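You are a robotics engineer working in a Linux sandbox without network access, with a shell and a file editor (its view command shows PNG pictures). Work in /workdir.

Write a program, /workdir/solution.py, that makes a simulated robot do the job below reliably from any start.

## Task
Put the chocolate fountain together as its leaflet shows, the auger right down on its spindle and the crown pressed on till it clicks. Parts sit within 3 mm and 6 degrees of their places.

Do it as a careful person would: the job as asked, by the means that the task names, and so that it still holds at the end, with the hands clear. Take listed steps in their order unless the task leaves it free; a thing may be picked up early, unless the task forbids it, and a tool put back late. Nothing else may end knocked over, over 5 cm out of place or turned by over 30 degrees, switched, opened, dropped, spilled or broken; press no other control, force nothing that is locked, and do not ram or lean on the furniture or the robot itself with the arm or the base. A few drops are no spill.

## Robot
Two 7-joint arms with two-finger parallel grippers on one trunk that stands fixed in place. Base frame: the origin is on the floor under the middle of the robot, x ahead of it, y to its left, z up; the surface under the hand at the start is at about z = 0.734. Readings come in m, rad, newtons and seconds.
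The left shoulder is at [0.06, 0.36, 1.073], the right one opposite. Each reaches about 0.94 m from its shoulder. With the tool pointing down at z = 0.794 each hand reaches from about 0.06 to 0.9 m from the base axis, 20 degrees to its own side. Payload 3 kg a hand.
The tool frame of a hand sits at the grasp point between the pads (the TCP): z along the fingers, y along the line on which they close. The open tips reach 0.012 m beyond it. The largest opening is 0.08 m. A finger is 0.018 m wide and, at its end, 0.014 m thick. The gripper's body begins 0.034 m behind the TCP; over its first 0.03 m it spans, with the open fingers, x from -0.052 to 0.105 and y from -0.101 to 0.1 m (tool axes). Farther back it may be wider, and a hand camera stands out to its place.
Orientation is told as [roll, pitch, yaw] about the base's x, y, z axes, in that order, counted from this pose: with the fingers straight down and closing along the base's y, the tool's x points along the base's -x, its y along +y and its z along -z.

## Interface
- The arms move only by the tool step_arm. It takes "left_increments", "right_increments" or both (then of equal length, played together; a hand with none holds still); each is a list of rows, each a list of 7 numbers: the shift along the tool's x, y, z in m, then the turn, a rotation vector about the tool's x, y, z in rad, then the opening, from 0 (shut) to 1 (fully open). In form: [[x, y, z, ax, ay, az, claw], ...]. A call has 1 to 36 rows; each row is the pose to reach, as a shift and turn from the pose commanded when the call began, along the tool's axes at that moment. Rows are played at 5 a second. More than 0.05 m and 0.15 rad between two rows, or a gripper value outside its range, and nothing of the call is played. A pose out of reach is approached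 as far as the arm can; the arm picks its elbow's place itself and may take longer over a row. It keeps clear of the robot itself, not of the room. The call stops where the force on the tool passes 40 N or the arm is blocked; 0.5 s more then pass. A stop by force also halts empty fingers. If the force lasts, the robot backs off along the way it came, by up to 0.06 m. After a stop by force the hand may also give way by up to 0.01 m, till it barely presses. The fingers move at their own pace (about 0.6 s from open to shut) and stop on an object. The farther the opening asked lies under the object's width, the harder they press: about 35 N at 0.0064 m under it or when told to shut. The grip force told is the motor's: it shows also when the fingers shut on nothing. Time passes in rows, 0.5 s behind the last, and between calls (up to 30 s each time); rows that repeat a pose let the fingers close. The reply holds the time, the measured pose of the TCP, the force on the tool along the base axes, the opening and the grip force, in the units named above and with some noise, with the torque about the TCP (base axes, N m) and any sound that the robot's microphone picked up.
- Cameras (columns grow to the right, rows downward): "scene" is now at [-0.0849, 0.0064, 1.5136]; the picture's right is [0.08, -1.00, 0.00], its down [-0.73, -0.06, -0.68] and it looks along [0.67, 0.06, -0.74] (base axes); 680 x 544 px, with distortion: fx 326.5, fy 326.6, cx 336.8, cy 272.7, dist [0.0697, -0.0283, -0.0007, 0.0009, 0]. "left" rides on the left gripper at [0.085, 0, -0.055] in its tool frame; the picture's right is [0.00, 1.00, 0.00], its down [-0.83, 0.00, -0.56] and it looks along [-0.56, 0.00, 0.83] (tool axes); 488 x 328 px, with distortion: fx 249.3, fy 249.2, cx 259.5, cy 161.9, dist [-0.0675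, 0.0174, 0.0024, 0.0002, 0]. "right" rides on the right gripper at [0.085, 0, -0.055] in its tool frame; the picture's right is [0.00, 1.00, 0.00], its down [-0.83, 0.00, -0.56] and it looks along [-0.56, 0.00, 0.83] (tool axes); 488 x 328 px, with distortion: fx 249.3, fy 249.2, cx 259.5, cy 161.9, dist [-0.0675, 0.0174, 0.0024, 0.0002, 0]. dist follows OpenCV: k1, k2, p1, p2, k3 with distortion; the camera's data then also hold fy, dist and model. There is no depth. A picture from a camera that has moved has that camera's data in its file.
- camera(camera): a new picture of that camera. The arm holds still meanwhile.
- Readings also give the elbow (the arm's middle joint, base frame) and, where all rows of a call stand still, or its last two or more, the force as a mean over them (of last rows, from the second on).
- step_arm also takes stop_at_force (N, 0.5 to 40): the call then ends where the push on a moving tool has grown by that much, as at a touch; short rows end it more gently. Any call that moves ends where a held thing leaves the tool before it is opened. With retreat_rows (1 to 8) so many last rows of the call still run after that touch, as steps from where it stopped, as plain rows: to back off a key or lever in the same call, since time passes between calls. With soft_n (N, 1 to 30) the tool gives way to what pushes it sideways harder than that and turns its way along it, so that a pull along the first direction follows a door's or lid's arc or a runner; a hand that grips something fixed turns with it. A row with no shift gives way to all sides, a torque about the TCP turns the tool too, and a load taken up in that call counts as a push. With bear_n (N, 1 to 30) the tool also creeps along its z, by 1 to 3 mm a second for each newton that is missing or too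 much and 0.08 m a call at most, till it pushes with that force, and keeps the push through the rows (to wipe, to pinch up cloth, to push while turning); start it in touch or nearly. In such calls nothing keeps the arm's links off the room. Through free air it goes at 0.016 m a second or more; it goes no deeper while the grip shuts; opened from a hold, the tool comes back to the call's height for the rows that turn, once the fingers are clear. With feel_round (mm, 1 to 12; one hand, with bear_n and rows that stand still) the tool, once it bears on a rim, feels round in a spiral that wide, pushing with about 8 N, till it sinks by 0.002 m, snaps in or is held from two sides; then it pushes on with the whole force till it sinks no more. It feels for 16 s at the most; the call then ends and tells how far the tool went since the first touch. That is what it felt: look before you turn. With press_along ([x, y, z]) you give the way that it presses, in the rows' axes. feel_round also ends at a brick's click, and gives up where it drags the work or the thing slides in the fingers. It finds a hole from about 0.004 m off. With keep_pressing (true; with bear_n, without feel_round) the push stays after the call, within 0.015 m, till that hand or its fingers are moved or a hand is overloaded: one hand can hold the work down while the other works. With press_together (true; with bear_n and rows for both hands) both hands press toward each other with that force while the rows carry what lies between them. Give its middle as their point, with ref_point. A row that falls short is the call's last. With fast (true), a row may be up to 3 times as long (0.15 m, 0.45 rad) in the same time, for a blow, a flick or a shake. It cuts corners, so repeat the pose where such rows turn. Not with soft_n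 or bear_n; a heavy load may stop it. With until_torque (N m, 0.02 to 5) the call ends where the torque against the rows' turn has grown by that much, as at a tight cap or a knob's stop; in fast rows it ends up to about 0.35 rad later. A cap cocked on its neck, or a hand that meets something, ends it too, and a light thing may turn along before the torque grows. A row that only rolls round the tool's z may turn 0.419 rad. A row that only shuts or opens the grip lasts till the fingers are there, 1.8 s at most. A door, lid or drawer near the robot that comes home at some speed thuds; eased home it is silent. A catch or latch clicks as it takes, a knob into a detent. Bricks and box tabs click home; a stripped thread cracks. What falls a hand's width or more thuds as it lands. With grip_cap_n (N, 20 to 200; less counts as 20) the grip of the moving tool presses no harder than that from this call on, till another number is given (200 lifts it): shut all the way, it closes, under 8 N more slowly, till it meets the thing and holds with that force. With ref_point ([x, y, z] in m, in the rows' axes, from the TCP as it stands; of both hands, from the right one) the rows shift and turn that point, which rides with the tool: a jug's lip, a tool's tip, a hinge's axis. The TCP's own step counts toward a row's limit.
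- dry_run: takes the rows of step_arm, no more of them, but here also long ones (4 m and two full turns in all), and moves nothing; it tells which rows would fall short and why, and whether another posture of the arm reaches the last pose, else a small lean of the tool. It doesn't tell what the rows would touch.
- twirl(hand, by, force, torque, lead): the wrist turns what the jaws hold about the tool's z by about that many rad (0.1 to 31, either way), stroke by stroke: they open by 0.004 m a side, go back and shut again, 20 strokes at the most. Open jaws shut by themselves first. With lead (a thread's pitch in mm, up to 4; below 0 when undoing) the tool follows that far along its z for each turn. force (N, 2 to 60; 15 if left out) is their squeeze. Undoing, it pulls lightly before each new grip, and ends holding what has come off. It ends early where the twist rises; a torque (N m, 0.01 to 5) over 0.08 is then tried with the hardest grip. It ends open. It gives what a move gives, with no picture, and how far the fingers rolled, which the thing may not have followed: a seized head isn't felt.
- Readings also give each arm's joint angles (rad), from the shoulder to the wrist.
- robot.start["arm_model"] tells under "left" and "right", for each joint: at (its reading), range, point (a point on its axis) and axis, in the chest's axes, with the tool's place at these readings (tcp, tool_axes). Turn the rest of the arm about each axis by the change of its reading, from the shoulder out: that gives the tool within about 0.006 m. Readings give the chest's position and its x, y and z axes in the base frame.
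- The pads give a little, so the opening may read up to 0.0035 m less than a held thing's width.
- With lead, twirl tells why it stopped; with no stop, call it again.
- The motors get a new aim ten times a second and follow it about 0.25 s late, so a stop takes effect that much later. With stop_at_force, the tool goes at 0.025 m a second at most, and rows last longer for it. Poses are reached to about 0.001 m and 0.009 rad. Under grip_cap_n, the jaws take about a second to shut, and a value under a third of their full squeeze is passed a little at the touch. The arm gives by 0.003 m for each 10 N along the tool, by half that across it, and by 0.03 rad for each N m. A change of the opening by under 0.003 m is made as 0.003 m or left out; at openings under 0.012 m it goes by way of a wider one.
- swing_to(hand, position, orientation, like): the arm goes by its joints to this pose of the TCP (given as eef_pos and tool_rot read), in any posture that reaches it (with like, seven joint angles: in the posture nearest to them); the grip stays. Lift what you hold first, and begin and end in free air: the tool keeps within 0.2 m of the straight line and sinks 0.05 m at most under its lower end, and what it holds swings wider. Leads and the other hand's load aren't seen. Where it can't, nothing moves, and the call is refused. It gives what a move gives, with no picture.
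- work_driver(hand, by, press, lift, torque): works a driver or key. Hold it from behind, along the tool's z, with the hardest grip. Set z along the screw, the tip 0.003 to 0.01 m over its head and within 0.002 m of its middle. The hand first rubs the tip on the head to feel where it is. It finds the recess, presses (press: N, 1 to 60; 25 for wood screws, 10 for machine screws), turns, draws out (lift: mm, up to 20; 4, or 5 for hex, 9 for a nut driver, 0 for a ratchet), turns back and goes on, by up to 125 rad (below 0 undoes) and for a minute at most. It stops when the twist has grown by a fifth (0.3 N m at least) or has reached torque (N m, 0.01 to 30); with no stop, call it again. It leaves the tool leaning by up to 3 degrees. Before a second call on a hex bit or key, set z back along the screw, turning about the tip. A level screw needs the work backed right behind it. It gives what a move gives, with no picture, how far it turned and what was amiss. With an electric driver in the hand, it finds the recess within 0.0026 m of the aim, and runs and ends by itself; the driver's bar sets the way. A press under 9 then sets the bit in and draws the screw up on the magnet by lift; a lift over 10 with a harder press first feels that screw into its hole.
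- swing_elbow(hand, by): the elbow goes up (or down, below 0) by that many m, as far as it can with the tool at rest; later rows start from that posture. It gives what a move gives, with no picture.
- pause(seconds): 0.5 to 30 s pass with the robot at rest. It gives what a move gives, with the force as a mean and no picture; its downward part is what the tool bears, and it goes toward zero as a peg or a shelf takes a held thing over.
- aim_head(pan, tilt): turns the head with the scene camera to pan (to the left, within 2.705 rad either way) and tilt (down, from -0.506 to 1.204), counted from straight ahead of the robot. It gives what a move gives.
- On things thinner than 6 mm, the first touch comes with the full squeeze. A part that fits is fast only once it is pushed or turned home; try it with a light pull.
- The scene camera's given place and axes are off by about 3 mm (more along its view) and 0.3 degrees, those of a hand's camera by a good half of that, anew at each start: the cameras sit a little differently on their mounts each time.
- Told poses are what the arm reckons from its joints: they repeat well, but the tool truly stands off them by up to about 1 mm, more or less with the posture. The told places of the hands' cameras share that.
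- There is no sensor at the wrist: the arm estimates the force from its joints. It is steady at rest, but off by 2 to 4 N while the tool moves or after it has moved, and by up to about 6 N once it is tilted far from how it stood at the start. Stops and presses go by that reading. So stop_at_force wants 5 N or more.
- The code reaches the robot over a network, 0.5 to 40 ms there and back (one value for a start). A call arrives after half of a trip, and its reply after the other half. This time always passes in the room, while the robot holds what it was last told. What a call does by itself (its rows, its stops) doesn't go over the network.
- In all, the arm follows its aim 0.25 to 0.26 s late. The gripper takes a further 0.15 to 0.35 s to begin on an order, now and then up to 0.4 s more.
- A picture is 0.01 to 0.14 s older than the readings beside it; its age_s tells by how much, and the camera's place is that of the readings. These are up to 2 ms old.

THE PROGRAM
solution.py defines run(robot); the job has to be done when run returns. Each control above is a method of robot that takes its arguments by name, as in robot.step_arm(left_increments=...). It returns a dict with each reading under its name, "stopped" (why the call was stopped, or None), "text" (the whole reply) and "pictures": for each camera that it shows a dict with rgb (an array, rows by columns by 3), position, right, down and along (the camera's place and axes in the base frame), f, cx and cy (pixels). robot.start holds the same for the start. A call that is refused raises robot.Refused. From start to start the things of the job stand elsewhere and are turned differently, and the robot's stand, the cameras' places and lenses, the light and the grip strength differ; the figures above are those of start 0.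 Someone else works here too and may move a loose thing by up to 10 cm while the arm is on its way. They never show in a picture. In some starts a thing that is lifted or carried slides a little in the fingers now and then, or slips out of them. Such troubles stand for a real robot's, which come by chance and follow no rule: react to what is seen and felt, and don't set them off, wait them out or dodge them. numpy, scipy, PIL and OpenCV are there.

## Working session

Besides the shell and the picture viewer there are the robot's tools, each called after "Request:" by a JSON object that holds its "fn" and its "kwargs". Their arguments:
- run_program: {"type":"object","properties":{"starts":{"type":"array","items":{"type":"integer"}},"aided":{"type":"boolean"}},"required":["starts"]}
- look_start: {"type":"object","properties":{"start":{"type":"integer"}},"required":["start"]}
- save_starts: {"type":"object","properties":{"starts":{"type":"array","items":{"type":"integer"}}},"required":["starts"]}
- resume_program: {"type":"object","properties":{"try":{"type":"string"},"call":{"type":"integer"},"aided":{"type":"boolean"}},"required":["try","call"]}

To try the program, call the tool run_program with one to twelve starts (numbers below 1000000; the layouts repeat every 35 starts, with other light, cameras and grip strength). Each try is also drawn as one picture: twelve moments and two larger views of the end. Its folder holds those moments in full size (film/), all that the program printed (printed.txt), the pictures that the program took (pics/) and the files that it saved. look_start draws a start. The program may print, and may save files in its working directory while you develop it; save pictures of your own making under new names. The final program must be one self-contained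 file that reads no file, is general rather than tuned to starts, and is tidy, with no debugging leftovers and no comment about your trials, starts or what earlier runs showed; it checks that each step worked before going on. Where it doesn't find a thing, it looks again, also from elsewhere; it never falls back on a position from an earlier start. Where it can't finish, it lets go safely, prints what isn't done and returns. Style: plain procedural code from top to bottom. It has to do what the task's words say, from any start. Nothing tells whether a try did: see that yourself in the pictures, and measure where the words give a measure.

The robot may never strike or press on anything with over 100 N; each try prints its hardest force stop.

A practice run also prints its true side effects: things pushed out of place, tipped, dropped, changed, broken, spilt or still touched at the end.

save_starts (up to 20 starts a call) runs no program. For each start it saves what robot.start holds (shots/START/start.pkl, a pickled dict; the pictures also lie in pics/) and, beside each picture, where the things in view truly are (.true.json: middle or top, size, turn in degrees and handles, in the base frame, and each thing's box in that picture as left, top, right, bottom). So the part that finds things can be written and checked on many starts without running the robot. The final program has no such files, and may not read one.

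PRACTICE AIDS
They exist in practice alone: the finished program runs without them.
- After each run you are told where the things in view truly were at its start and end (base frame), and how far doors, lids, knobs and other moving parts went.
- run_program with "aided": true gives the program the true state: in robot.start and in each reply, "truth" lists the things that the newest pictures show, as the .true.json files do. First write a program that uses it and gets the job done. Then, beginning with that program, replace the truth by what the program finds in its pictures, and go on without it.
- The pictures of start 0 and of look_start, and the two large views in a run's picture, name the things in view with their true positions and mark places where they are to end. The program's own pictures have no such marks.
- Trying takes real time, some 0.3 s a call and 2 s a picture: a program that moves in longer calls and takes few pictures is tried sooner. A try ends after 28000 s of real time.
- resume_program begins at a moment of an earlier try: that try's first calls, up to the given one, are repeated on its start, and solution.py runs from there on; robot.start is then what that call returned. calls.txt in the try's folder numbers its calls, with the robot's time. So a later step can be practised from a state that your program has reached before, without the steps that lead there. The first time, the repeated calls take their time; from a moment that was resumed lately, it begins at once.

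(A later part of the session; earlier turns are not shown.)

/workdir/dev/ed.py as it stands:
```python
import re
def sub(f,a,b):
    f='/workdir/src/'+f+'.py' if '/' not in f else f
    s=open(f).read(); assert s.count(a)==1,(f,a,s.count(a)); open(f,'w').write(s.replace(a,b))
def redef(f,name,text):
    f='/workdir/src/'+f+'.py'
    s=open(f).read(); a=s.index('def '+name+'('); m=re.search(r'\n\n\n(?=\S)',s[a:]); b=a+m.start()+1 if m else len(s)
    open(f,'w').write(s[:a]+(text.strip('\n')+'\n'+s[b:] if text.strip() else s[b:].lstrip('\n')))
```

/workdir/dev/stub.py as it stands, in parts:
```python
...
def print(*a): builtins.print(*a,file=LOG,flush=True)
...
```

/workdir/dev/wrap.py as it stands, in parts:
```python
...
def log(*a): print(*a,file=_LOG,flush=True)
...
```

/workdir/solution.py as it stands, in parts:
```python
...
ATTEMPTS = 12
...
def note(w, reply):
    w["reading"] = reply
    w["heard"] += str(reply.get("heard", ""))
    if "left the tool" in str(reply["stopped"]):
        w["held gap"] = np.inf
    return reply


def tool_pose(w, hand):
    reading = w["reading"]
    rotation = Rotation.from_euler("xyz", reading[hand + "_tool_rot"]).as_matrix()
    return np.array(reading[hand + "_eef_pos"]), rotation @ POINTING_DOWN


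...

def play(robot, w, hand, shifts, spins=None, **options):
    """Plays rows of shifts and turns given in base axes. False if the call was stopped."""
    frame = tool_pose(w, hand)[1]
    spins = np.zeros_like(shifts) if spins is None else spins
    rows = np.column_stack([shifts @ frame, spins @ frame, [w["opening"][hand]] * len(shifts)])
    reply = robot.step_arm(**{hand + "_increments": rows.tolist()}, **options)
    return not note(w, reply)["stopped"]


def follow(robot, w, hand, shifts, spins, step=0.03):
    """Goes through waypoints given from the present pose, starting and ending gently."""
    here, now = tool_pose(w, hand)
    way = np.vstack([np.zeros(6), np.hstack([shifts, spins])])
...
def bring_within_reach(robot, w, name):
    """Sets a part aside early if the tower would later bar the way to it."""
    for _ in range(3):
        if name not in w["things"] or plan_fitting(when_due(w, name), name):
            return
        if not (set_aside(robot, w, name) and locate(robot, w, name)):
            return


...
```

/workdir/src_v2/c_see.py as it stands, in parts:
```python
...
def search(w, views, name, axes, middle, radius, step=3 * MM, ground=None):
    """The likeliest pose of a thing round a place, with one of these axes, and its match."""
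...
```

Request:
{"fn": "run_program", "kwargs": {"starts": [12,13,14,15,16,17,18,19,20,21,22,23], "aided": true}}

```text
start 12: the program ran to its end; ended at 276 s after 170 calls; force stops 0; side effects: none; picture: runs/037_start12/film.png
truly, at the start (base frame, m): fountain base middle [0.746, 0.112, 0.781], turned -63.0 degrees; fountain column middle [0.586, 0.054, 0.802], turned 45.0 degrees; fountain auger middle [0.675, -0.079, 0.825], turned -88.0 degrees; large fountain tier middle [0.562, 0.231, 0.751], turned 43.0 degrees; small fountain tier middle [0.828, -0.042, 0.749], turned 37.0 degrees; fountain crown middle [0.761, -0.146, 0.743], turned 169.0 degrees; auger stand middle [0.675, -0.079, 0.754], turned -88.0 degrees
truly, at the end (base frame, m): fountain base middle [0.746, 0.112, 0.781], turned -63.0 degrees; fountain column middle [0.747, 0.112, 0.868], turned 60.0 degrees; fountain auger middle [0.746, 0.112, 0.883], turned -73.0 degrees; large fountain tier middle [0.747, 0.111, 0.85], turned 45.0 degrees; small fountain tier middle [0.747, 0.112, 0.897], turned 47.0 degrees; fountain crown middle [0.747, 0.112, 0.937], turned -176.0 degrees
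The fountain is put together.

start 13: the program ran to its end; ended at 253 s after 152 calls; force stops 0; side effects: none; picture: runs/037_start13/film.png
truly, at the start (base frame, m): fountain base middle [0.648, 0.039, 0.774], turned -15.0 degrees; fountain column middle [0.548, 0.187, 0.795], turned 126.0 degrees; fountain auger middle [0.436, -0.02, 0.818], turned -123.0 degrees; large fountain tier middle [0.821, 0.234, 0.744], turned -109.0 degrees; small fountain tier middle [0.499, -0.187, 0.742], turned -130.0 degrees; fountain crown middle [0.352, -0.086, 0.736], turned 122.0 degrees; fountain leaflet middle [0.814, -0.226, 0.858], turned -120.0 degrees
truly, at the end (base frame, m): fountain base middle [0.648, 0.039, 0.774], turned -15.0 degrees; fountain column middle [0.649, 0.039, 0.861], turned 111.0 degrees; fountain auger middle [0.648, 0.039, 0.876], turned -141.0 degrees; large fountain tier middle [0.649, 0.039, 0.843], turned -154.0 degrees; small fountain tier middle [0.649, 0.039, 0.89], turned -174.0 degrees; fountain crown middle [0.649, 0.039, 0.93], turned 151.0 degrees
The fountain is put together.

start 14: the program ran to its end; ended at 272 s after 167 calls; force stops 0; side effects: none; picture: runs/037_start14/film.png
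truly, at the start (base frame, m): fountain base middle [0.647, 0.121, 0.788], turned 100.0 degrees; fountain column middle [0.452, 0.022, 0.809], turned -119.0 degrees; fountain auger middle [0.454, -0.084, 0.832], turned -98.0 degrees; large fountain tier middle [0.619, 0.355, 0.758], turned -172.0 degrees; small fountain tier middle [0.662, -0.09, 0.756], turned 139.0 degrees; fountain crown middle [0.491, -0.194, 0.75], turned 90.0 degrees; auger stand middle [0.454, -0.084, 0.762], turned -98.0 degrees
truly, at the end (base frame, m): fountain base middle [0.647, 0.121, 0.788], turned 100.0 degrees; fountain column middle [0.646, 0.122, 0.875], turned -104.0 degrees; fountain auger middle [0.647, 0.121, 0.89], turned -68.0 degrees; large fountain tier middle [0.646, 0.122, 0.857], turned -157.0 degrees; small fountain tier middle [0.646, 0.122, 0.904], turned 124.0 degrees; fountain crown middle [0.646, 0.122, 0.944], turned 119.0 degrees
The fountain is put together.

start 15: the program ran to its end; ended at 234 s after 146 calls; force stops 0; side effects: none; picture: runs/037_start15/film.png
truly, at the start (base frame, m): fountain base middle [0.612, 0.175, 0.782], turned -39.0 degrees; fountain column middle [0.782, 0.081, 0.803], turned 156.0 degrees; fountain auger middle [0.505, 0.048, 0.826], turned -106.0 degrees; large fountain tier middle [0.834, 0.292, 0.752], turned 33.0 degrees; small fountain tier middle [0.692, -0.057, 0.75], turned -162.0 degrees; fountain crown middle [0.575, -0.013, 0.744], turned 30.0 degrees; fountain leaflet middle [0.916, -0.083, 0.866], turned -131.0 degrees; auger stand middle [0.505, 0.048, 0.756], turned -106.0 degrees
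truly, at the end (base frame, m): fountain base middle [0.612, 0.175, 0.782], turned -39.0 degrees; fountain column middle [0.612, 0.175, 0.869], turned 155.0 degrees; fountain auger middle [0.612, 0.175, 0.884], turned -92.0 degrees; large fountain tier middle [0.611, 0.175, 0.851], turned -43.0 degrees; small fountain tier middle [0.612, 0.175, 0.898], turned -132.0 degrees; fountain crown middle [0.612, 0.175, 0.938], turned 45.0 degrees
The fountain is put together.

start 16: the program ran to its end; ended at 457 s after 271 calls; force stops 0; side effects: none; picture: runs/037_start16/film.png
truly, at the start (base frame, m): fountain base middle [0.681, -0.107, 0.772], turned -60.0 degrees; fountain column middle [0.713, 0.11, 0.793], turned 132.0 degrees; fountain auger middle [0.472, -0.153, 0.816], turned -170.0 degrees; large fountain tier middle [0.866, -0.036, 0.742], turned -44.0 degrees; small fountain tier middle [0.549, -0.285, 0.74], turned 26.0 degrees; fountain crown middle [0.33, -0.122, 0.734], turned 139.0 degrees; fountain leaflet middle [0.789, -0.352, 0.856], turned -149.0 degrees; auger stand middle [0.472, -0.153, 0.745], turned -170.0 degrees
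truly, at the end (base frame, m): fountain base middle [0.681, -0.107, 0.772], turned -60.0 degrees; fountain column middle [0.681, -0.107, 0.859], turned 117.0 degrees; fountain auger middle [0.681, -0.107, 0.874], turned -167.0 degrees; large fountain tier middle [0.681, -0.107, 0.841], turned -125.0 degrees; small fountain tier middle [0.681, -0.107, 0.888], turned 42.0 degrees; fountain crown middle [0.681, -0.107, 0.928], turned 121.0 degrees
The fountain is put together.

start 17: the program ran to its end; ended at 233 s after 146 calls; force stops 0; side effects: none; picture: runs/037_start17/film.png
truly, at the start (base frame, m): fountain base middle [0.63, 0.113, 0.788], turned 116.0 degrees; fountain column middle [0.732, 0.284, 0.809], turned -175.0 degrees; fountain auger middle [0.547, -0.04, 0.832], turned -129.0 degrees; large fountain tier middle [0.882, 0.219, 0.758], turned -104.0 degrees; small fountain tier middle [0.69, -0.141, 0.756], turned 60.0 degrees; fountain crown middle [0.499, -0.111, 0.75], turned 37.0 degrees; fountain leaflet middle [0.906, -0.205, 0.871], turned -125.0 degrees; auger stand middle [0.547, -0.04, 0.761], turned -129.0 degrees
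truly, at the end (base frame, m): fountain base middle [0.63, 0.114, 0.788], turned 116.0 degrees; fountain column middle [0.63, 0.114, 0.875], turned 170.0 degrees; fountain auger middle [0.63, 0.114, 0.89], turned -114.0 degrees; large fountain tier middle [0.63, 0.114, 0.857], turned 166.0 degrees; small fountain tier middle [0.63, 0.114, 0.904], turned 135.0 degrees; fountain crown middle [0.63, 0.114, 0.944], turned 67.0 degrees
The fountain is put together.

start 18: the program ran to its end; ended at 219 s after 143 calls; force stops 0; side effects: none; picture: runs/037_start18/film.png
truly, at the start (base frame, m): fountain base middle [0.703, 0.084, 0.776], turned -131.0 degrees; fountain column middle [0.635, 0.23, 0.797], turned -167.0 degrees; fountain auger middle [0.494, 0.1, 0.82], turned -130.0 degrees; large fountain tier middle [0.815, 0.332, 0.746], turned 9.0 degrees; small fountain tier middle [0.696, -0.111, 0.745], turned -34.0 degrees; fountain crown middle [0.576, -0.171, 0.738], turned -22.0 degrees; fountain leaflet middle [0.909, -0.141, 0.86], turned -123.0 degrees; auger stand middle [0.494, 0.1, 0.75], turned -130.0 degrees
truly, at the end (base frame, m): fountain base middle [0.703, 0.084, 0.776], turned -131.0 degrees; fountain column middle [0.703, 0.083, 0.863], turned 179.0 degrees; fountain auger middle [0.703, 0.083, 0.878], turned -131.0 degrees; large fountain tier middle [0.703, 0.083, 0.846], turned -21.0 degrees; small fountain tier middle [0.703, 0.083, 0.893], turned 8.0 degrees; fountain crown middle [0.703, 0.083, 0.932], turned 8.0 degrees
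The fountain is put together.

start 19: the program ran to its end; ended at 320 s after 74 calls; force stops 0; side effects: fountain column on the floor; picture: runs/037_start19/film.png
truly, at the start (base frame, m): fountain base middle [0.66, 0.119, 0.784], turned -108.0 degrees; fountain column middle [0.529, 0.172, 0.805], turned -76.0 degrees; fountain auger middle [0.542, -0.015, 0.828], turned -111.0 degrees; large fountain tier middle [0.686, 0.325, 0.754], turned 107.0 degrees; small fountain tier middle [0.614, -0.147, 0.752], turned 49.0 degrees; fountain crown middle [0.502, -0.099, 0.746], turned -142.0 degrees; auger stand middle [0.542, -0.015, 0.758], turned -111.0 degrees
truly, at the end (base frame, m): fountain base middle [0.66, 0.119, 0.784], turned -108.0 degrees; fountain column middle [0.298, 0.099, 0.027], turned 142.0 degrees; fountain auger middle [0.542, -0.016, 0.828], turned -111.0 degrees; large fountain tier middle [0.686, 0.325, 0.754], turned 107.0 degrees; small fountain tier middle [0.614, -0.147, 0.752], turned 49.0 degrees; fountain crown middle [0.502, -0.099, 0.746], turned -142.0 degrees
Not done: these parts are not on the fountain: column, auger, large tier, small tier, crown

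start 20: the program ran to its end; ended at 240 s after 151 calls; force stops 0; side effects: none; picture: runs/037_start20/film.png
truly, at the start (base frame, m): fountain base middle [0.665, 0.036, 0.776], turned -169.0 degrees; fountain column middle [0.69, 0.246, 0.797], turned 113.0 degrees; fountain auger middle [0.475, -0.045, 0.82], turned -94.0 degrees; large fountain tier middle [0.856, 0.157, 0.746], turned -25.0 degrees; small fountain tier middle [0.563, -0.137, 0.744], turned -12.0 degrees; fountain crown middle [0.504, -0.237, 0.738], turned 63.0 degrees; auger stand middle [0.475, -0.045, 0.749], turned -94.0 degrees; fountain leaflet middle [0.877, -0.16, 0.859], turned -132.0 degrees
truly, at the end (base frame, m): fountain base middle [0.665, 0.036, 0.776], turned -169.0 degrees; fountain column middle [0.665, 0.036, 0.863], turned 98.0 degrees; fountain auger middle [0.665, 0.037, 0.878], turned -112.0 degrees; large fountain tier middle [0.665, 0.036, 0.845], turned -85.0 degrees; small fountain tier middle [0.665, 0.036, 0.892], turned -12.0 degrees; fountain crown middle [0.665, 0.036, 0.932], turned 78.0 degrees
The fountain is put together.

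start 21: the program ran to its end; ended at 224 s after 143 calls; force stops 0; side effects: none; picture: runs/037_start21/film.png
truly, at the start (base frame, m): fountain base middle [0.652, 0.079, 0.773], turned 68.0 degrees; fountain column middle [0.576, 0.293, 0.794], turned 139.0 degrees; fountain auger middle [0.415, 0.092, 0.817], turned -134.0 degrees; large fountain tier middle [0.729, 0.337, 0.743], turned -147.0 degrees; small fountain tier middle [0.582, -0.112, 0.741], turned -22.0 degrees; fountain crown middle [0.499, -0.017, 0.735], turned -175.0 degrees; auger stand middle [0.415, 0.092, 0.746], turned -134.0 degrees
truly, at the end (base frame, m): fountain base middle [0.652, 0.079, 0.773], turned 68.0 degrees; fountain column middle [0.653, 0.078, 0.86], turned 124.0 degrees; fountain auger middle [0.652, 0.079, 0.875], turned -118.0 degrees; large fountain tier middle [0.652, 0.078, 0.842], turned -177.0 degrees; small fountain tier middle [0.653, 0.078, 0.889], turned 8.0 degrees; fountain crown middle [0.653, 0.078, 0.929], turned -159.0 degrees
The fountain is put together.

start 22: the program ran to its end; ended at 217 s after 141 calls; force stops 0; side effects: none; picture: runs/037_start22/film.png
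truly, at the start (base frame, m): fountain base middle [0.68, 0.144, 0.775], turned -136.0 degrees; fountain column middle [0.604, 0.014, 0.796], turned -146.0 degrees; fountain auger middle [0.486, 0.077, 0.819], turned -137.0 degrees; large fountain tier middle [0.797, 0.353, 0.745], turned 158.0 degrees; small fountain tier middle [0.584, -0.104, 0.743], turned 54.0 degrees; fountain crown middle [0.472, -0.04, 0.737], turned -148.0 degrees; auger stand middle [0.486, 0.077, 0.749], turned -137.0 degrees; fountain leaflet middle [0.855, -0.046, 0.859], turned -117.0 degrees
truly, at the end (base frame, m): fountain base middle [0.68, 0.144, 0.775], turned -136.0 degrees; fountain column middle [0.68, 0.144, 0.862], turned -131.0 degrees; fountain auger middle [0.68, 0.144, 0.877], turned -123.0 degrees; large fountain tier middle [0.68, 0.144, 0.844], turned 113.0 degrees; small fountain tier middle [0.68, 0.144, 0.891], turned 99.0 degrees; fountain crown middle [0.68, 0.144, 0.931], turned -118.0 degrees
The fountain is put together.

start 23: the program ran to its end; ended at 371 s after 224 calls; force stops 0; side effects: none; picture: runs/037_start23/film.png
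truly, at the start (base frame, m): fountain base middle [0.709, 0.026, 0.771], turned 138.0 degrees; fountain column middle [0.604, 0.119, 0.792], turned -111.0 degrees; fountain auger middle [0.471, 0.033, 0.815], turned -141.0 degrees; large fountain tier middle [0.903, 0.177, 0.741], turned -126.0 degrees; small fountain tier middle [0.579, -0.176, 0.739], turned -133.0 degrees; fountain crown middle [0.548, -0.06, 0.733], turned 113.0 degrees; fountain leaflet middle [0.897, -0.156, 0.855], turned -147.0 degrees; auger stand middle [0.471, 0.033, 0.745], turned -141.0 degrees
truly, at the end (base frame, m): fountain base middle [0.709, 0.026, 0.771], turned 138.0 degrees; fountain column middle [0.708, 0.026, 0.858], turned -128.0 degrees; fountain auger middle [0.709, 0.026, 0.873], turned -161.0 degrees; large fountain tier middle [0.708, 0.026, 0.84], turned 174.0 degrees; small fountain tier middle [0.708, 0.026, 0.887], turned -106.0 degrees; fountain crown middle [0.708, 0.026, 0.927], turned 120.0 degrees
The fountain is put together.
```

```bash
cd /workdir && python3 dev/an.py 037 16; grep -n "" runs/037_start19/log.txt | sed -n '/PLAN assemble/,+22p' | cut -c1-170 | head -40; sed -n 14,32p runs/037_start19/calls.txt | cut -c1-150
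```

```text
037_start12
  fit look_at_held large tier (1.5, 1, 0) m 0.21 d [-2.3 -0.6 0. ] tilt 0.6 err [-0.7 -0. 9.3] tt 1
  fit look_at_held large tier (6, 1, 16) m 0.53 d [-1.2 -1. -8.6] tilt 1.2 err [ 0.5 -0.3 0.7] tt 1
  fit reach_for crown [7 7 5] m 0.02 d [-2.5 1.8 -2.4] err [-61.4 -38.1 -2.6] tt 0
  ! find crown m 0.44 err [ 0.4 -1.7 -0.2] tt 0 r 228 z 11
  ! find crown m 0.45 err [ 0.6 -1.5 -0.2] tt 0 r 228 z 11
  !locate crown True
  !short [ -0.7 1. -15.6] 0.01 [ 0.3 0.7 0. 1.3 -0. 1.2 1.1]
037_start13
  fit reach_for auger [3 3 0] m 0.51 d [0. 1.5 0. ] err [0.3 3. 1.6] tt 0
037_start14
  fit reach_for crown [3 3 3] m 0.03 d [-0.5 -1.7 -0.6] err [-82.2 -49.1 0.1] tt 0
  ! find crown m 0.42 err [-0.7 -0.8 0.3] tt 0 r 277 z 11
  ! find crown m 0.42 err [-0.8 -0.4 0.3] tt 0 r 277 z 11
  !locate crown True
037_start16
  PLAN bring_within_reach large tier NONE t 17.9
  STOP set_down carry row 5 (right hand): the held thing left the tool; [0.0, -0.4, -0.7] [0.0, 0.3, -0.5]
  !carry large tier False h 74.7 F [0.0, 0.3, -0.5] gap 0.007
  !set_aside large tier True
  ! find large tier m 0.65 err [ 0.9 -1.5 -0.2] tt 0 r 193 z 19
  ! find large tier m 0.64 err [ 1. -1.5 -0.2] tt 0 r 193 z 19
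  !locate large tier True
  PLAN bring_within_reach large tier NONE t 63.5
  STOP set_down carry row 9 (right hand): the held thing left the tool; thud [-0.8, 0.3, -0.4] [0.7, -0.4, 0.7]
  !carry large tier False h 120.6 F [0.7, -0.4, 0.7] gap 0.0026
  !set_aside large tier True
  ! find large tier m 0.65 err [ 1.4 -1.3 -0. ] tt 0 r 176 z 19
  ! find large tier m 0.63 err [ 1.2 -1.5 -0. ] tt 0 r 176 z 19
  !locate large tier True
  PLAN bring_within_reach large tier NONE t 98.5
  STOP set_down feel_along row 4 (right hand): the force on the tool changed [0.2, 0.8, 0.3] [-2.1, 1.6, 2.1]
037_start17
  !short [ -1.2 -0.6 -16.5] 0.02 [ 0.7 0.7 0. 1.2 -0. 1.2 -3. ]
037_start19
  STOP lift_to move_to row 8 (left hand): the held thing left the tool; [-1.3, 0.1, -0.4] [-0.5, -0.2, -0.3]
  STOP let_go move_to None thud [-1.0, -0.3, -1.1] [-0.3, -0.2, -0.3]
  ! find column m 0.16 tilt 123.7 err [389.7 22.8 835.1] tt 90 r 363 z -708
  ! find column m 0.19 tilt 90.1 err [562.3 147.7 730. ] tt 90 r 363 z -708
  ! find column m 0.15 tilt 89.8 err [560.9 147.9 730. ] tt 90 r 363 z -708
  fit locate column (3, 3, 0) m 0.07 d [-1.9 0.2 0. ] tilt 89.8 err [559. 148.1 730. ] tt 90
  ! find column m 0.20 tilt 9.4 err [415.9 25.8 882.2] tt 90 r 363 z -708
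  fit locate column (3, 3, 0) m 0.36 d [-0. 0. 0.] tilt 9.4 err [415.9 25.8 882.2] tt 90
  ! find column m 0.17 tilt 89.9 err [ 125.2 -172.6 730. ] tt 90 r 363 z -708
  ! find column m 0.26 tilt 90.0 err [103.2 -67.8 730.3] tt 90 r 363 z -708
  ! find column m 0.15 tilt 89.8 err [102.8 -68.4 730. ] tt 90 r 363 z -708
  fit locate column (3, 3, 0) m -0.01 d [-0.3 -0.1 0. ] tilt 89.8 err [102.6 -68.5 730. ] tt 90
  ! find column m 0.18 tilt 90.0 err [239. 506.5 730.3] tt 90 r 363 z -708
  ! find column m 0.21 tilt 90.2 err [ 353.1 -291.8 728.4] tt 90 r 363 z -708
  ! find column m 0.14 tilt 178.5 err [ 316.9 -250.1 778. ] tt 90 r 363 z -708
  fit locate column (3, 3, 0) m 0.34 d [-0.2 -0. 0. ] tilt 178.5 err [ 316.8 -250.2 778. ] tt 90
037_start23
  fit look_at_held column (1.5, 1, 0) m 0.18 d [ 0.2 -0.9 0. ] tilt 0.9 err [ 0.2 0.3 18.6] tt 0
  fit look_at_held column (6, 1, 16) m 0.55 d [ -0.2 0.2 -17.5] tilt 0.4 err [-0.2 0.8 1.1] tt 0
  fit reach_for small tier [3 3 3] m 0.01 d [-1.4 -1.4 0.6] err [-35.2 -80.5 0.5] tt 0
  ! find small tier m 0.52 err [0.3 0.2 0.5] tt 0 r 156 z 16
  ! find small tier m 0.51 err [0.3 0.2 0.5] tt 0 r 156 z 16
  !locate small tier True
  STOP put_on carry row 8 (left hand): the held thing left the tool; [0.9, 0.5, 1.4] [0.9, 2.1, 0.6]
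  !carry small tier False h 124.3 F [0.9, 0.5, 1.4] gap 0.0047
  ! find small tier m 0.54 err [-0.5 0.4 0.9] tt 0 r 146 z 16
  ! find small tier m 0.54 err [-0.5 0.4 0.9] tt 0 r 146 z 16
  !locate small tier True
  STOP put_on carry row 9 (left hand): the held thing left the tool; [-0.3, -0.1, 1.0] [1.6, 2.0, -0.2]
  !carry crown False h 124.0 F [-0.3, -0.1, 1.0] gap 0.0145
  ! find crown m 0.49 err [-0.1 0.1 1. ] tt 0 r 135 z 10
  ! find crown m 0.48 err [-0. -0.1 1. ] tt 0 r 135 z 10
  !locate crown True
25:PLAN assemble column left grip 118 lean 0 cost 0.1 [ 0.4 -0.1 -0.   2.2  0.   1.1 -2.8] t 14.6
26:   pic 4 left reach_for
27:    fit reach_for column [7 7 5] m 0.62 d [0.8 1.  1.2] tilt 0.0 err [0.2 0.1 0.4] true tilt 0
28:    fit reach_for column [2 2 2] m 0.62 d [0. 0. 0.] tilt 0.0 err [0.2 0.1 0.4] true tilt 0
29:   pic 5 left reach_for
30:    fit reach_for column [3 3 3] m 0.54 d [ 0.2  0.  -0.1] tilt 0.0 err [0.4 0.1 0.3] true tilt 0
31:    fit reach_for column [2 2 2] m 0.58 d [-0.2 -0.  -0.1] tilt 0.0 err [0.2 0.1 0.3] true tilt 0
32:  reach_for column True
33:  take column True gap 0.031 table err 0.3
34:    STOP lift_to move_to stopped in row 8 (left hand): the held thing left the tool;   [-1.3, 0.1, -0.4] [-0.5, -0.2, -0.3]
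35:  !put_on column False
36:    STOP let_go move_to None thud [-1.0, -0.3, -1.1] [-0.3, -0.2, -0.3]
37:   pic 6 left look_down_at
38:   pic 7 left look_down_at
39:    search base x1 m 0.57 tilt 0.0 err [ 0.1 -1.5  0.8] true tilt 0
40:    search column x1 m 0.12 tilt 0.0 err [354.6 182.7 778.3] true tilt 90
41:    on_tower column m 0.08 h 78.2 tilt 0.0 err [360.4  19.3 856.4] true tilt 90
42:    search column x62 m 0.19 tilt 90.0 err [ 162.3 -202.2  730.3] true tilt 90
43:    search column x189 m 0.22 tilt 123.7 err [389.7  22.8 835.1] true tilt 90
44:!  find column m 0.16 tilt 123.7 err [389.7  22.8 835.1] true tilt 90 r 363 z -708
45:   pic 8 left look_down_at
46:   pic 9 left look_down_at
47:    search base x1 m 0.55 tilt 0.0 err [ 0.1 -1.4  0.8] true tilt 0
14 35.7 s swing_to
15 37.6 s step_arm
16 37.7 s camera
17 39.2 s step_arm
18 42.1 s step_arm
19 42.1 s camera
20 43.2 s step_arm
21 44.0 s step_arm
22 45.6 s step_arm
23 47.5 s step_arm
24 48.9 s step_arm
25 50.4 s step_arm
26 51.6 s step_arm
27 53.0 s step_arm
28 54.3 s swing_to
29 54.3 s camera
30 56.5 s swing_to
31 58.5 s swing_to
32 58.5 s camera
```

View /workdir/runs/037_start19/film.png

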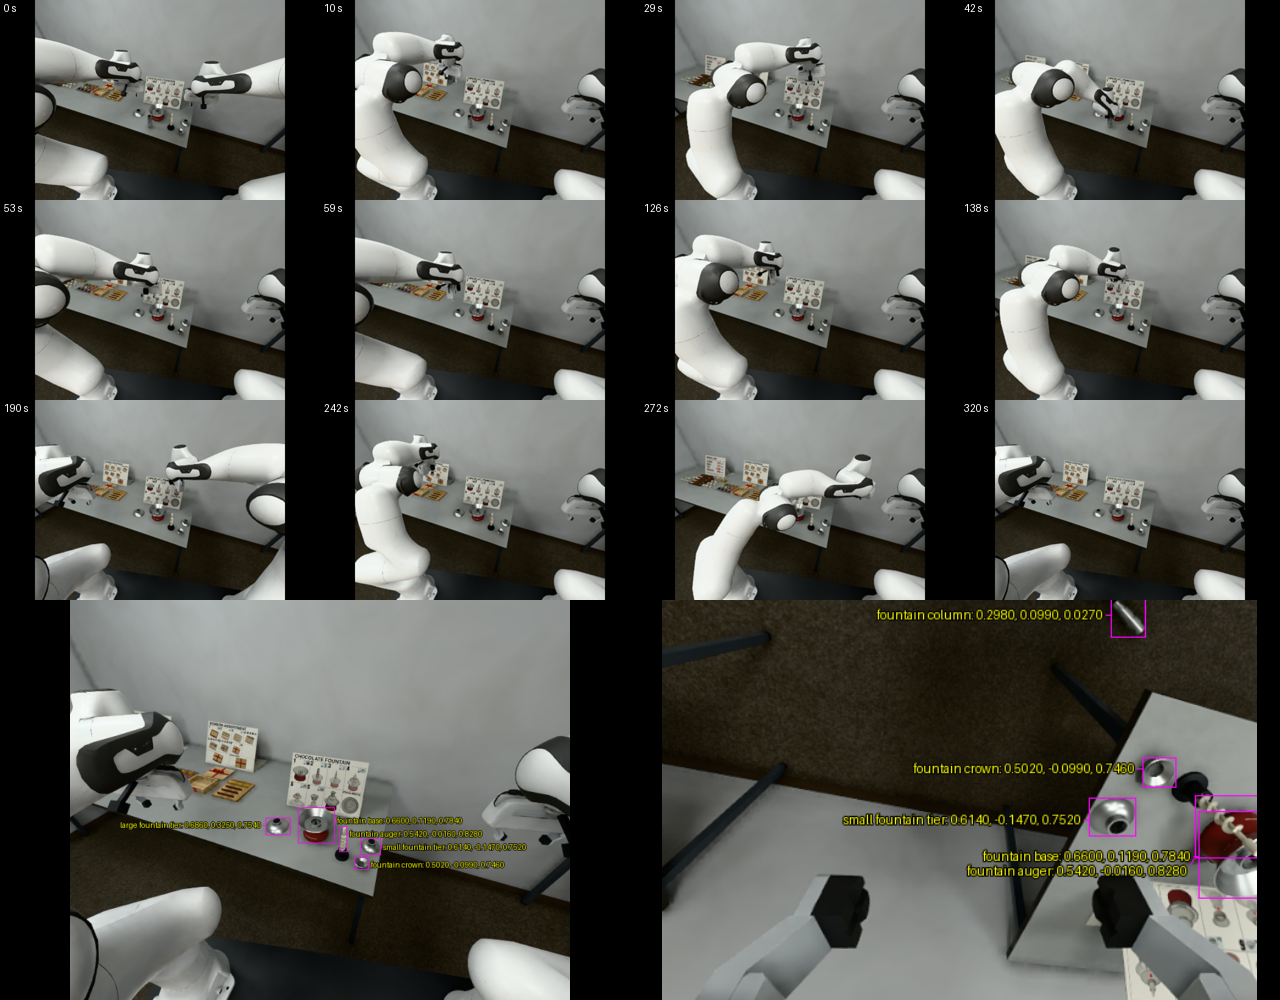

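```bash
cd /workdir && cat > /tmp/s.py <<'EOF'
import glob,re
for f in sorted(glob.glob('runs/*/log.txt')):
    L=[l.strip() for l in open(f)]
    if any('DROP' in l or 'induced' in l for l in L): continue
    part=None
    for i,l in enumerate(L):
        m=re.match(r'PLAN \w+ (column|auger|large tier|small tier|crown)',l)
        if m: part=m[1]
        if 'left the tool' in l:
            nx=[x for x in L[i:] if x.startswith('!  find')][:1]
            h=[x for x in L[i:i+2] if ' h ' in x]
            print(f[5:-8],part,' '.join(l.split()[1:3]),re.search(r'row \d+',l)[0] if 'row' in l else '',re.search(r' h [\d.]+',h[0])[0] if h else '',re.search(r'true tilt.*',nx[0])[0] if nx else '')
EOF
python3 /tmp/s.py | sort -k2,2 -s | cut -c1-130; ls runs | cut -c1-3 | uniq -c | tr '\n' ' '
```

```text
025_start26 auger lift_to move_to row 5  true tilt 0 r 168 z 92
025_start28 auger lift_to move_to row 4  true tilt 0 r 243 z 93
037_start16 auger lift_to move_to row 4  true tilt 0 r 215 z 93
011_start4 column hold_at move_to row 6  
012_start12 column hold_at move_to row 4  h 95.8 
012_start3 column lift_to move_to row 7  
014_start60 column lift_to move_to row 6  
014_start62 column put_on carry row 5  h 121.7 
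015_start26 column lift_to move_to row 9  true tilt 90 r 238 z 20
015_start26 column set_down carry row 5  h 104.6 true tilt 90 r 174 z 20
037_start19 column lift_to move_to row 8  true tilt 90 r 363 z -708
011_start0 crown put_on carry row 4  h 39.7 
012_start16 crown put_on carry row 15  h 126.1 
012_start2 crown put_on carry row 5  h 62.6 
014_start64 crown put_on carry row 10  h 127.9 
014_start64 crown put_on carry row 5  h 64.2 
014_start64 crown put_on carry row 4  h 54.5 
014_start67 crown put_on carry row 12  h 157.6 
021_start78 crown put_on carry row 8  h 52.1 true tilt 0 r 232 z 11
021_start78 crown put_on carry row 6  h 55.3 true tilt 0 r 205 z 11
021_start79 crown put_on carry row 14  h 200.3 true tilt 69 r 98 z 22
023_start79 crown set_down carry row 22  h 59.7 true tilt 0 r 268 z 10
025_start12 crown set_down carry row 16  h 260.5 true tilt 69 r 177 z 23
025_start4 crown put_on carry row 9  h 63.2 true tilt 0 r 172 z 11
037_start16 crown put_on carry row 6  h 40.3 true tilt 0 r 322 z 11
037_start23 crown put_on carry row 9  h 124.0 true tilt 0 r 135 z 10
012_start2 large tier put_on carry row 8  h 67.0 
025_start19 large tier put_on carry row 6  h 41.3 true tilt 0 r 204 z 19
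025_start64 large tier put_on carry row 7  h 64.8 true tilt 0 r 189 z 19
037_start16 large tier set_down carry row 5  h 74.7 true tilt 0 r 193 z 19
037_start16 large tier set_down carry row 9  h 120.6 true tilt 0 r 176 z 19
014_start64 small tier put_on carry row 7  h 87.6 
014_start67 small tier put_on carry row 7  h 37.3 
014_start67 small tier put_on carry row 5  h 30.1 
021_start75 small tier put_on carry row 9  h 119.9 true tilt 0 r 143 z 18
021_start78 small tier put_on carry row 8  h 110.5 true tilt 0 r 167 z 18
021_start81 small tier put_on carry row 5  h 24.3 true tilt 0 r 265 z 17
025_start16 small tier put_on carry row 5  h 64.3 true tilt 0 r 227 z 17
025_start26 small tier put_on carry row 7  h 52.1 true tilt 0 r 181 z 16
037_start23 small tier put_on carry row 8  h 124.3 true tilt 0 r 146 z 16
      1 002       1 004       1 005       4 006       1 007       4 008      12 009      12 010       4 011      10 012      12 013      10 014       6 015       8 016       6 017       4 018       9 019      12 020       6 021       1 022       1 023       8 024      12 025       1 026       1 027       1 028       1 029       1 030       1 031       1 032       1 033       1 034       1 035       1 036      12 037 
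```

```bash
cd /workdir && cat src/c_see.py
```

```text
# ---------------------------------------------------------------- pictures and outlines

def edge_field(image):
    """Twice the angle of each edge's normal, as a vector that is about 1 long on the crest of
    any clear edge, however bright or dull the picture is."""
    across, down = (np.atleast_3d(cv2.Scharr(image, -1, *way)) for way in ((1, 0), (0, 1)))
    power = (across ** 2 + down ** 2).sum(2)
    crest = cv2.GaussianBlur(cv2.dilate(power, np.ones((7, 7), np.uint8)), (0, 0), 1.0)
    grain = 12 * float(np.percentile(power[::4, ::4], 35)) + 1e-9
    field = np.dstack([(across ** 2 - down ** 2).sum(2), (2 * across * down).sum(2)])
    return field / (crest + grain)[..., None]


def make_view(picture):
    """An undistorted, enlarged picture with its camera, its edges and its edges of colour."""
    lens = np.array([[picture["f"], 0, picture["cx"]], [0, picture["fy"], picture["cy"]],
                     [0, 0, 1]])
    zoomed = np.diag([ZOOM, ZOOM, 1]) @ lens
    size = tuple(ZOOM * n for n in picture["rgb"].shape[1::-1])
    maps = cv2.initUndistortRectifyMap(lens, np.array(picture["dist"]), None, zoomed, size,
                                       cv2.CV_32FC1)
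    rgb = cv2.remap(picture["rgb"].astype(np.float32), *maps, cv2.INTER_CUBIC,
                    borderMode=cv2.BORDER_REPLICATE)
    rgb = cv2.GaussianBlur(rgb, (0, 0), 0.6 * ZOOM)
    warmth = cv2.GaussianBlur(np.log((rgb[..., 0] + 40) / (rgb[..., 2] + 40)), (0, 0), 0.7 * ZOOM)
    edges = edge_field(rgb)
    axes = np.array([picture[key] for key in ("right", "down", "along")])
    return dict(rgb=rgb, edges=edges, tints=0.4 * edges + 0.8 * edge_field(warmth),
                eye=np.array(picture["position"]), matrix=zoomed @ axes,
                free=np.ones(size[::-1], np.float32))


def project(view, points):
    matrix = np.column_stack([view["matrix"], -view["matrix"] @ view["eye"]])
    pixels = cv2.perspectiveTransform(np.asarray(points, np.float32).reshape(1, -1, 3), matrix)
    return pixels.reshape(*points.shape[:-1], 2)


def sample(view, layer, points):
    """The layer's values where (rows of) points show; 0 outside the picture."""
    pixels = project(view, points).reshape(-1, points.shape[-2], 2)
    values = cv2.remap(view[layer], pixels, None, cv2.INTER_LINEAR)
    return values.reshape(points.shape[:-1] + view[layer].shape[2:])


def expected_edges(view, points, tangents, weights):
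    """What the edge field holds at points that lie on edges along these tangents, weighted."""
    u, v = unit(project(view, points + 0.5 * MM * tangents) - project(view, points)).T
    return (np.column_stack([v * v - u * u, -2 * u * v]) * weights[:, None]).astype(np.float32)


def agreement(view, layer, rows, expected):
    """How well each row of points lies on the edges expected."""
    return sample(view, layer, rows).reshape(len(rows), -1) @ expected.ravel()


def climb(score, spread, count=400, rounds=9):
    """The parameters within about `spread` of zero that score best, and their score."""
    chance = np.random.default_rng(0)
    spread = np.array(spread, float)
    tried = np.vstack([0 * spread, chance.uniform(-1, 1, (4 * count, len(spread))) * spread])
    for _ in range(rounds):
        scores = score(tried)
        best = tried[np.argsort(-scores)[:count // 16]]
        steps = chance.normal(size=(count, len(best))) @ (best - best.mean(0)) / len(best) ** 0.5
        starts = best[(chance.random(count) ** 2 * len(best)).astype(int)]
        tried = np.vstack([best, starts + steps * chance.random((count, 1))])
    return best[0], float(scores.max())


def along_lines(corners, count):
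    """Points and tangents on the middle stretches of a chain of straight edges."""
    points = np.linspace(corners[:-1], corners[1:], count + 4, axis=-2)[..., 2:-2, :]
    tangents = np.broadcast_to(unit(np.diff(corners, axis=0))[..., None, :], points.shape)
    return points.reshape(-1, 3), tangents.reshape(-1, 3)


def in_tool_frame(view):
    """A hand's view as seen from its tool, where whatever the hand holds stays put."""
    position, frame = view["tool"]
    return dict(view, eye=(view["eye"] - position) @ frame, matrix=view["matrix"] @ frame)


def mount_error(views):
    """How far a hand's camera sits from its told place, by where it sees the open pads."""
    edges = (np.array(PAD_EDGES) * MM + [0, FULL_GAP / 2, 0])
    points, tangents = np.hstack([along_lines(edges * [1, side, 1], 7) for side in (-1, 1)])
    expected = expected_edges(views[0], points, tangents, np.ones(len(points)) / len(points))

    def score(errors):
        seen = (points - errors[:, None, :3]) @ turn(errors[:, 3:] * unit(views[0]["eye"]))
        return np.mean([agreement(view, "edges", seen, expected) for view in views], 0)

    error, match = climb(score, [7 * MM, 6 * MM, 7 * MM, 0.01], 800)
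    return error[:3] * (match > 0.5)


def mask_fingers(view, gap):
    position, frame = view["tool"]
    for side in (-1, 1):
        for piece in FINGER_PIECES:
            corners = [(x, side * (gap / MM / 2 + y), z) for y, z in piece for x in (-11, 11)]
            pixels = project(view, position + np.array(corners) * MM @ frame.T)
            cv2.fillConvexPoly(view["free"], cv2.convexHull(pixels.astype(np.int32)), 0)


def hidden_by(name, pose, points, eye):
    """Which of the points a thing hides from the eye."""
    frame = axis_frame(pose[1])
    start, ray = (points - pose[0]) @ frame / MM, unit(eye - points) @ frame
    r, z = np.array(PROFILES[name], float)[:, :2].T
    wider, higher = np.diff(r), np.diff(z) + 1e-3
    at_start = r[:-1] + (start[:, 2:] - z[:-1]) * wider / higher
    growth = ray[:, 2:] * wider / higher
    a = (ray[:, :2] ** 2).sum(1)[:, None] - growth ** 2
    b = (ray[:, :2] * start[:, :2]).sum(1)[:, None] - at_start * growth
    c = (start[:, :2] ** 2).sum(1)[:, None] - at_start ** 2
    with np.errstate(invalid="ignore", divide="ignore"):
        far = (-b + np.multiply.outer([-1, 1], np.sqrt(b * b - a * c))) / a
        share = (start[:, 2:] + far * ray[:, 2:] - z[:-1]) / higher
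        return ((far > 1.0) & (share >= 0) & (share <= 1)).any((0, 2))


def outline(name, pose, eye, spacing=3.0):
    """Points (from the foot), tangents and weights of the rims and silhouettes that the eye sees.

    The weights add up to 1, or to less where a long thing is seen from its end.
    """
    frame = axis_frame(pose[1])
    x, y, height = (eye - pose[0]) @ frame / MM
    profile = np.array(PROFILES[name], float)
    marks = [(r, z, a, 0, 0, weight) for r, z, weight in profile[profile[:, 2] > 0]
             for a in np.linspace(0, 2 * np.pi, int(25 * r ** 0.5 / spacing), endpoint=False)]
    for first, second in zip(profile[:-1, :2], profile[1:, :2]):
        wider, higher = second - first
        reach = first[0] * higher + (height - first[1]) * wider
        if abs(reach) < abs(higher) * np.hypot(x, y):
            angle = np.arccos(reach / higher / np.hypot(x, y))
            count = int(np.hypot(wider, higher) / spacing + 0.7)
            marks += [(*(first + (k + 0.5) / count * (second - first)),
                       np.arctan2(y, x) + side * angle, wider, higher, 1)
                      for k in range(count) for side in (-1, 1)]
    r, z, angle, wider, higher, weights = np.array(marks).T[..., None]
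    outward = np.hstack([np.cos(angle), np.sin(angle), 0 * angle]) @ frame.T
    points = (r * outward + z * pose[1]) * MM
    rays = unit(eye - pose[0] - points)
    tangents = unit(np.where(higher == 0, np.cross(outward, pose[1]),
                             wider * outward + higher * pose[1]))
    weights = weights[:, 0] * np.linalg.norm(np.cross(rays, tangents), axis=1)
    weights *= np.where(higher[:, 0] == 0, np.clip(3 * np.abs(rays @ pose[1]), 0.3, 1), 1)
    seen = ~hidden_by(name, pose, pose[0] + points, eye)
    whole = max(weights[seen].sum(), 1.8 * np.ptp(profile[:, 1]) / spacing)
    return points[seen], tangents[seen], weights[seen] / whole


def visible_outline(view, name, pose, others):
    """The outline without what fingers, other things or the picture's frame hide."""
    points, tangents, weights = outline(name, pose, view["eye"])
    places = pose[0] + points
    weights = weights * sample(view, "free", places)
    weights[(places - view["eye"]) @ view["matrix"][2] < 0.02] = 0
    for other, place in others.items():
        if other != name and weights.any():
            weights[hidden_by(other, place, places, view["eye"])] = 0
    seen = weights > 0
    return points[seen], expected_edges(view, places, tangents, weights)[seen], weights.sum()


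def layer_for(name):
    return "tints" if name == "auger" else "edges"


def fit(views, name, pose, others, shift, tilt=(0, 0, 0), pivot=0.0, axes=np.eye(3), count=240,
        least=0.05):
    """The pose near the given one that matches the views best, and how well it does (0 to 1).

    shift (mm) and tilt (degrees) bound the search along and about the three axes; the thing
    tilts about the point `pivot` up its own axis. The match suffers where the views together
    show less than the share `least` of an outline.
    """
    bounds = np.concatenate([np.multiply(shift, MM), np.radians(tilt)])
    for spread in (bounds, np.minimum(bounds, [1.5 * MM] * 3 + [0.02] * 3)):
        outlines = [(view, *visible_outline(view, name, pose, others)) for view in views]
        total = sum(share for *_, share in outlines)
        if total < 0.05:
            return pose, 0.0
        lever = pivot * pose[1]

        def score(changes):
            middles = pose[0] + lever + changes[:, None, :3] @ axes
            turned = turn(-changes[:, 3:] @ axes)
            match = sum(agreement(view, layer_for(name), middles + (points - lever) @ turned, edges)
                        for view, points, edges, share in outlines if share)
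            return match / max(total, least) - 0.015 * ((changes / (bounds + 1e-9)) ** 2).sum(1)

        change, match = climb(score, spread, count, 7)
        axis = turn(change[3:] @ axes) @ pose[1]
        pose = (pose[0] + lever + change[:3] @ axes - pivot * axis, axis)
    return pose, match


def fit_fallen(views, name, pose, others, least=0.05):
    """A wide and thorough fit, since shadow and highlights resemble a lying part's outline."""
    return fit(views, name, pose, others, (2, 22, 30), (3, 1, 0), half_height(name),
               axis_frame(pose[1]).T, 4000, least)


def best_of(found):
    return max(found, key=lambda pose_and_match: pose_and_match[1])


def fountain_heights(w):
    """The height of the fountain's top as it stands, for each mm out from its axis."""
    heights = np.full(400, w["table"])
    for name in ["base"] + w["done"]:
        r, z = along_polygon(np.array(PROFILES[name])[:, :2], 0.5).T
        np.maximum.at(heights, r.astype(int), w["things"][name][0][2] + z * MM)
    return heights


def resting_feet(w, name, axis, places, ground):
    """The part's foot with its middle over each place: on the free table, or on a given ground."""
    skin, lever = surface_points(name, axis), half_height(name) * axis
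    feet = (places - lever) * [1, 1, 0] + (w["table"] - skin[:, 2].min()) * UP
    if ground is None:
        return feet[room_round(w, name, feet + lever) > 10 * MM]
    offsets = (feet - w["things"]["base"][0]) @ [1, 1j, 0]
    near = np.abs(offsets + lever @ [1, 1j, 0]) < 0.09 + half_height(name) / 2
    radii = np.abs(offsets[near, None] + skin[::3] @ [1, 1j, 0]) / MM
    heights = (ground[radii.astype(int)] - skin[::3, 2]).max(1)
    return np.column_stack([feet[near, :2], heights])


def likely_poses(w, views, name, axes, middle, radius, step, ground):
    """The poses that match best on a coarse grid round a place, with these axes."""
    blur = 1.2 if len(axes) == 1 else 2.2
    soft = [dict(view, soft=cv2.GaussianBlur(view[layer_for(name)], (0, 0), blur)
                 * view["free"][..., None]) for view in views]
    tile = np.mgrid[-20:20, -20:20, :1].reshape(3, -1).T * step
    count = int(np.ceil(radius / (40 * step) - 0.5))
    corners = np.mgrid[-count:count + 1, -count:count + 1, :1].reshape(3, -1).T * 40 * step
    peaks = []
    for corner in corners[np.linalg.norm(corners, axis=1) < radius + 20 * step]:
        for axis in axes:
            feet = resting_feet(w, name, axis, middle + corner + tile, ground)
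            if len(feet):
                match, seen, foot = 0, 1.0, np.median(feet, 0)
                for view in soft:
                    points, tangents, weights = outline(name, (foot, axis), view["eye"], 6.0)
                    rows = np.float32(feet)[:, None] + np.float32(points)
                    edges = expected_edges(view, foot + points, tangents, weights)
                    match = match + agreement(view, "soft", rows, edges)
                    seen = seen + sample(view, "free", rows[:, ::9]).mean(1)
                peaks.append((np.max(match / seen), (feet[np.argmax(match / seen)], axis)))
    peaks.sort(key=lambda peak: -peak[0])
    return [pose for _, pose in peaks[:8 + min(len(axes) // 3, 32)]]


def search(w, views, name, axes, middle, radius, step=3 * MM, ground=None):
    """The likeliest pose of a thing round a place, with one of these axes, and its match."""
    things, half, least = w["things"], half_height(name), min(0.75 * len(views), 1.5)
    slack = 14 if name in TALL and len(axes) > 1 else 4
    shift, tilt = (slack, slack, 8), (10, 10, 10)
    if ground is None:
        shift, tilt = (slack, slack, 0), (0, 0, 5)
    found = [((middle, UP), 0.0)]
    for pose in likely_poses(w, views, name, axes, middle, radius, step, ground):
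        found.append(fit(views, name, pose, things, shift, tilt, half, count=24 * slack,
                         least=least))
    if name in TALL and len(axes) > 1:
        found.append(fit_fallen(views, name, best_of(found)[0], things, least))
    return best_of(found)


def find_leaflet(w, view):
    """The middle of the front foot of the card behind the base, and the way that it leans."""
    top = CARD_SLOPE * np.array([np.sin(CARD_LEAN), 0, np.cos(CARD_LEAN)])
    side = np.array([0, CARD_WIDTH / 2, 0])
    points, tangents = along_lines(np.array([side, side + top, top - side, -side, side]), 20)
    weights = np.ones(len(points)) / len(points)
    view = dict(view, soft=cv2.GaussianBlur(view["edges"], (0, 0), 1.0))
    behind = np.mgrid[20:100, -55:55, :1].reshape(3, -1).T * 4 * MM
    peaks = []
    for frame in turn(np.outer(np.radians(np.arange(-75, 75, 1.5)), UP)):
        feet, corners = w["things"]["base"][0] + behind @ frame.T, points @ frame.T
        edges = expected_edges(view, feet.mean(0) + corners, tangents @ frame.T, weights)
        match = agreement(view, "soft", feet[:, None] + corners, edges)
        peaks.append(((feet[match.argmax()], frame[:, 0]), match.max()))
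    return best_of(peaks)[0]


def against_table(w, view, spots):
    """The view's colours as logs of their ratio to the bare table's among the spots, or None."""
    bare = (room_round(w, None, spots) > 0.03) & (sample(view, "free", spots) > 0.9)
    if bare.sum() < 50:
        return None
    return np.log(np.maximum(view["rgb"], 5) / np.median(sample(view, "rgb", spots[bare]) + 1, 0))


def stress_cream(w, view):
    """The view, with edges counting less for the auger where nothing has its creamy colour."""
    ratio = against_table(w, view, w["table spots"])
    if ratio is None:
        return view
    red, green, blue = cv2.split(cv2.GaussianBlur(ratio, (0, 0), 1.5))
    cream = np.clip((red - blue) / 0.08, 0, 1) * np.clip(green / 0.2 + 1.5, 0, 1)
    cream = cv2.dilate(cv2.erode(cream, np.ones((3, 3))), np.ones((25, 25)))
    return dict(view, tints=view["tints"] * (0.5 + 0.5 * cream[..., None]))


def find_table_spots(w, views):
    """Spots that are surely on the table: between the things that stand on it, and well inside
    stretches that several views show in the colour that it has there."""
    card, back = w["leaflet"]
    places = np.array([card] + [foot for foot, _ in w["things"].values()])
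    between = np.random.default_rng(0).dirichlet([0.2] * len(places), 2000) @ places
    between[:, 2] = w["table"]
    grid = w["things"]["base"][0] + np.mgrid[-90:90, -90:90, :1].T[0] * 5 * MM
    votes = np.zeros(grid.shape[:2])
    for view in views:
        ratio = against_table(w, view, between)
        if ratio is not None:
            plain = (np.abs(ratio.mean(2)) < 0.3) & (np.ptp(ratio, axis=2) < 0.1)
            votes += sample(dict(view, vote=np.where(plain, 1, -0.4) * view["free"]), "vote", grid)
    margin = cv2.distanceTransform(np.uint8(np.pad(votes, 1) > 1.5), cv2.DIST_L2, 5) * 5 * MM
    nearby = (np.linalg.norm(grid - grid[90, 90], axis=2) < 0.38) & ((grid - card) @ back < 0)
    return np.vstack([between, grid[nearby & (margin[1:-1, 1:-1] > 0.06)]])
```

```bash
cd /workdir && cat src/*.py > /tmp/final.py && awk 'length>100{print FILENAME": "FNR": "length}' /tmp/final.py; python3 - <<'EOF'
import ast,re
s=open('/tmp/final.py').read(); t=ast.parse(s)
names=[]
for n in t.body:
    if isinstance(n,ast.FunctionDef): names.append(n.name)
    elif isinstance(n,ast.Assign): names+= [x.id for x in ast.walk(n.targets[0]) if isinstance(x,ast.Name)]
used=[x.id for x in ast.walk(t) if isinstance(x,ast.Name) and isinstance(x.ctx,ast.Load)]
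print('unused',[n for n in names if n not in used])
for f in t.body:
    if isinstance(f,ast.FunctionDef):
        ld={x.id for x in ast.walk(f) if isinstance(x,ast.Name) and isinstance(x.ctx,ast.Load)}
        st={x.id for x in ast.walk(f) if isinstance(x,ast.Name) and isinstance(x.ctx,ast.Store)}|{a.arg for a in f.args.args}
        if st-ld-{'_'}: print(f.name,st-ld)
print(sorted(set(re.findall(r'w\["([^"]+)"\]',s))))
print(len(s.splitlines()))
EOF
python3 dev/an.py 037_start16 60 | tail -n +17
```

```text
unused ['run']
['arms', 'chest', 'done', 'edges', 'eye', 'failed postures', 'free', 'heard', 'held', 'held at', 'held gap', 'leaflet', 'matrix', 'mount', 'open gap', 'opening', 'pad views', 'reading', 'rgb', 'table', 'table spots', 'things', 'tints', 'tool']
1604
  STOP set_down feel_along row 4 (right hand): the force on the tool changed [0.2, 0.8, 0.3] [-2.1, 1.6, 2.1]
  !set_aside large tier True
  ! find large tier m 0.62 err [ 1. -1.2 -0.3] tt 0 r 193 z 19
  ! find large tier m 0.61 err [ 0.8 -1.3 -0.3] tt 0 r 193 z 19
  !locate large tier True
  STOP lift_to move_to row 4 (right hand): the held thing left the tool; [0.7, -0.1, -1.2] [-3.6, 2.0, 0.5]
  ! find auger m 0.47 err [-0.6 -1. 0. ] tt 0 r 215 z 93
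  ! find auger m 0.45 err [-1.3 0.1 0. ] tt 0 r 215 z 93
  !locate auger True
  STOP put_on carry row 6 (right hand): the held thing left the tool; [1.1, 0.8, -0.6] [-2.4, 2.4, -1.4]
  !carry crown False h 40.3 F [-2.4, 2.4, -1.4] gap 0.0
  ! find crown m 0.30 err [-1.3 -1.3 0.2] tt 0 r 322 z 11
  ! find crown m 0.31 err [-0.4 -0.4 0.2] tt 0 r 322 z 11
  !locate crown True
```

```bash
cd /workdir && cat > /tmp/e.py <<'EOF'
import sys; sys.path.insert(0,'dev')
from ed import *
redef('b_move','play','''
def play(robot, w, hand, shifts, spins=None, **options):
    """Plays rows of shifts and turns given in base axes. False if they were stopped or refused."""
    frame = tool_pose(w, hand)[1]
    spins = np.zeros_like(shifts) if spins is None else spins
    rows = np.column_stack([shifts @ frame, spins @ frame, [w["opening"][hand]] * len(shifts)])
    try:
        reply = robot.step_arm(**{hand + "_increments": rows.tolist()}, **options)
    except robot.Refused:
        return False
    return not note(w, reply)["stopped"]
''')
sub('e_task','''    for _ in range(3):
        if name not in w["things"] or plan_fitting''','''    for _ in range(ATTEMPTS // 2):
        if name not in w["things"] or plan_fitting''')
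EOF
python3 /tmp/e.py; cat src/*.py > solution.py; awk 'length>100{print FNR": "length}' solution.py; python3 -m py_compile solution.py && wc -l solution.py; rm -rf src_v3; cp -r src src_v3; cp solution.py /tmp/solution_v3.py; grep -nE "print|open\(|pickle|truth" solution.py
```

```text
1607 solution.py
1603:        print("Not done: these parts are not on the fountain:", ", ".join(missing))
1605:        print("Not done: the crown has not clicked home.")
1607:        print("The fountain is put together.")
```

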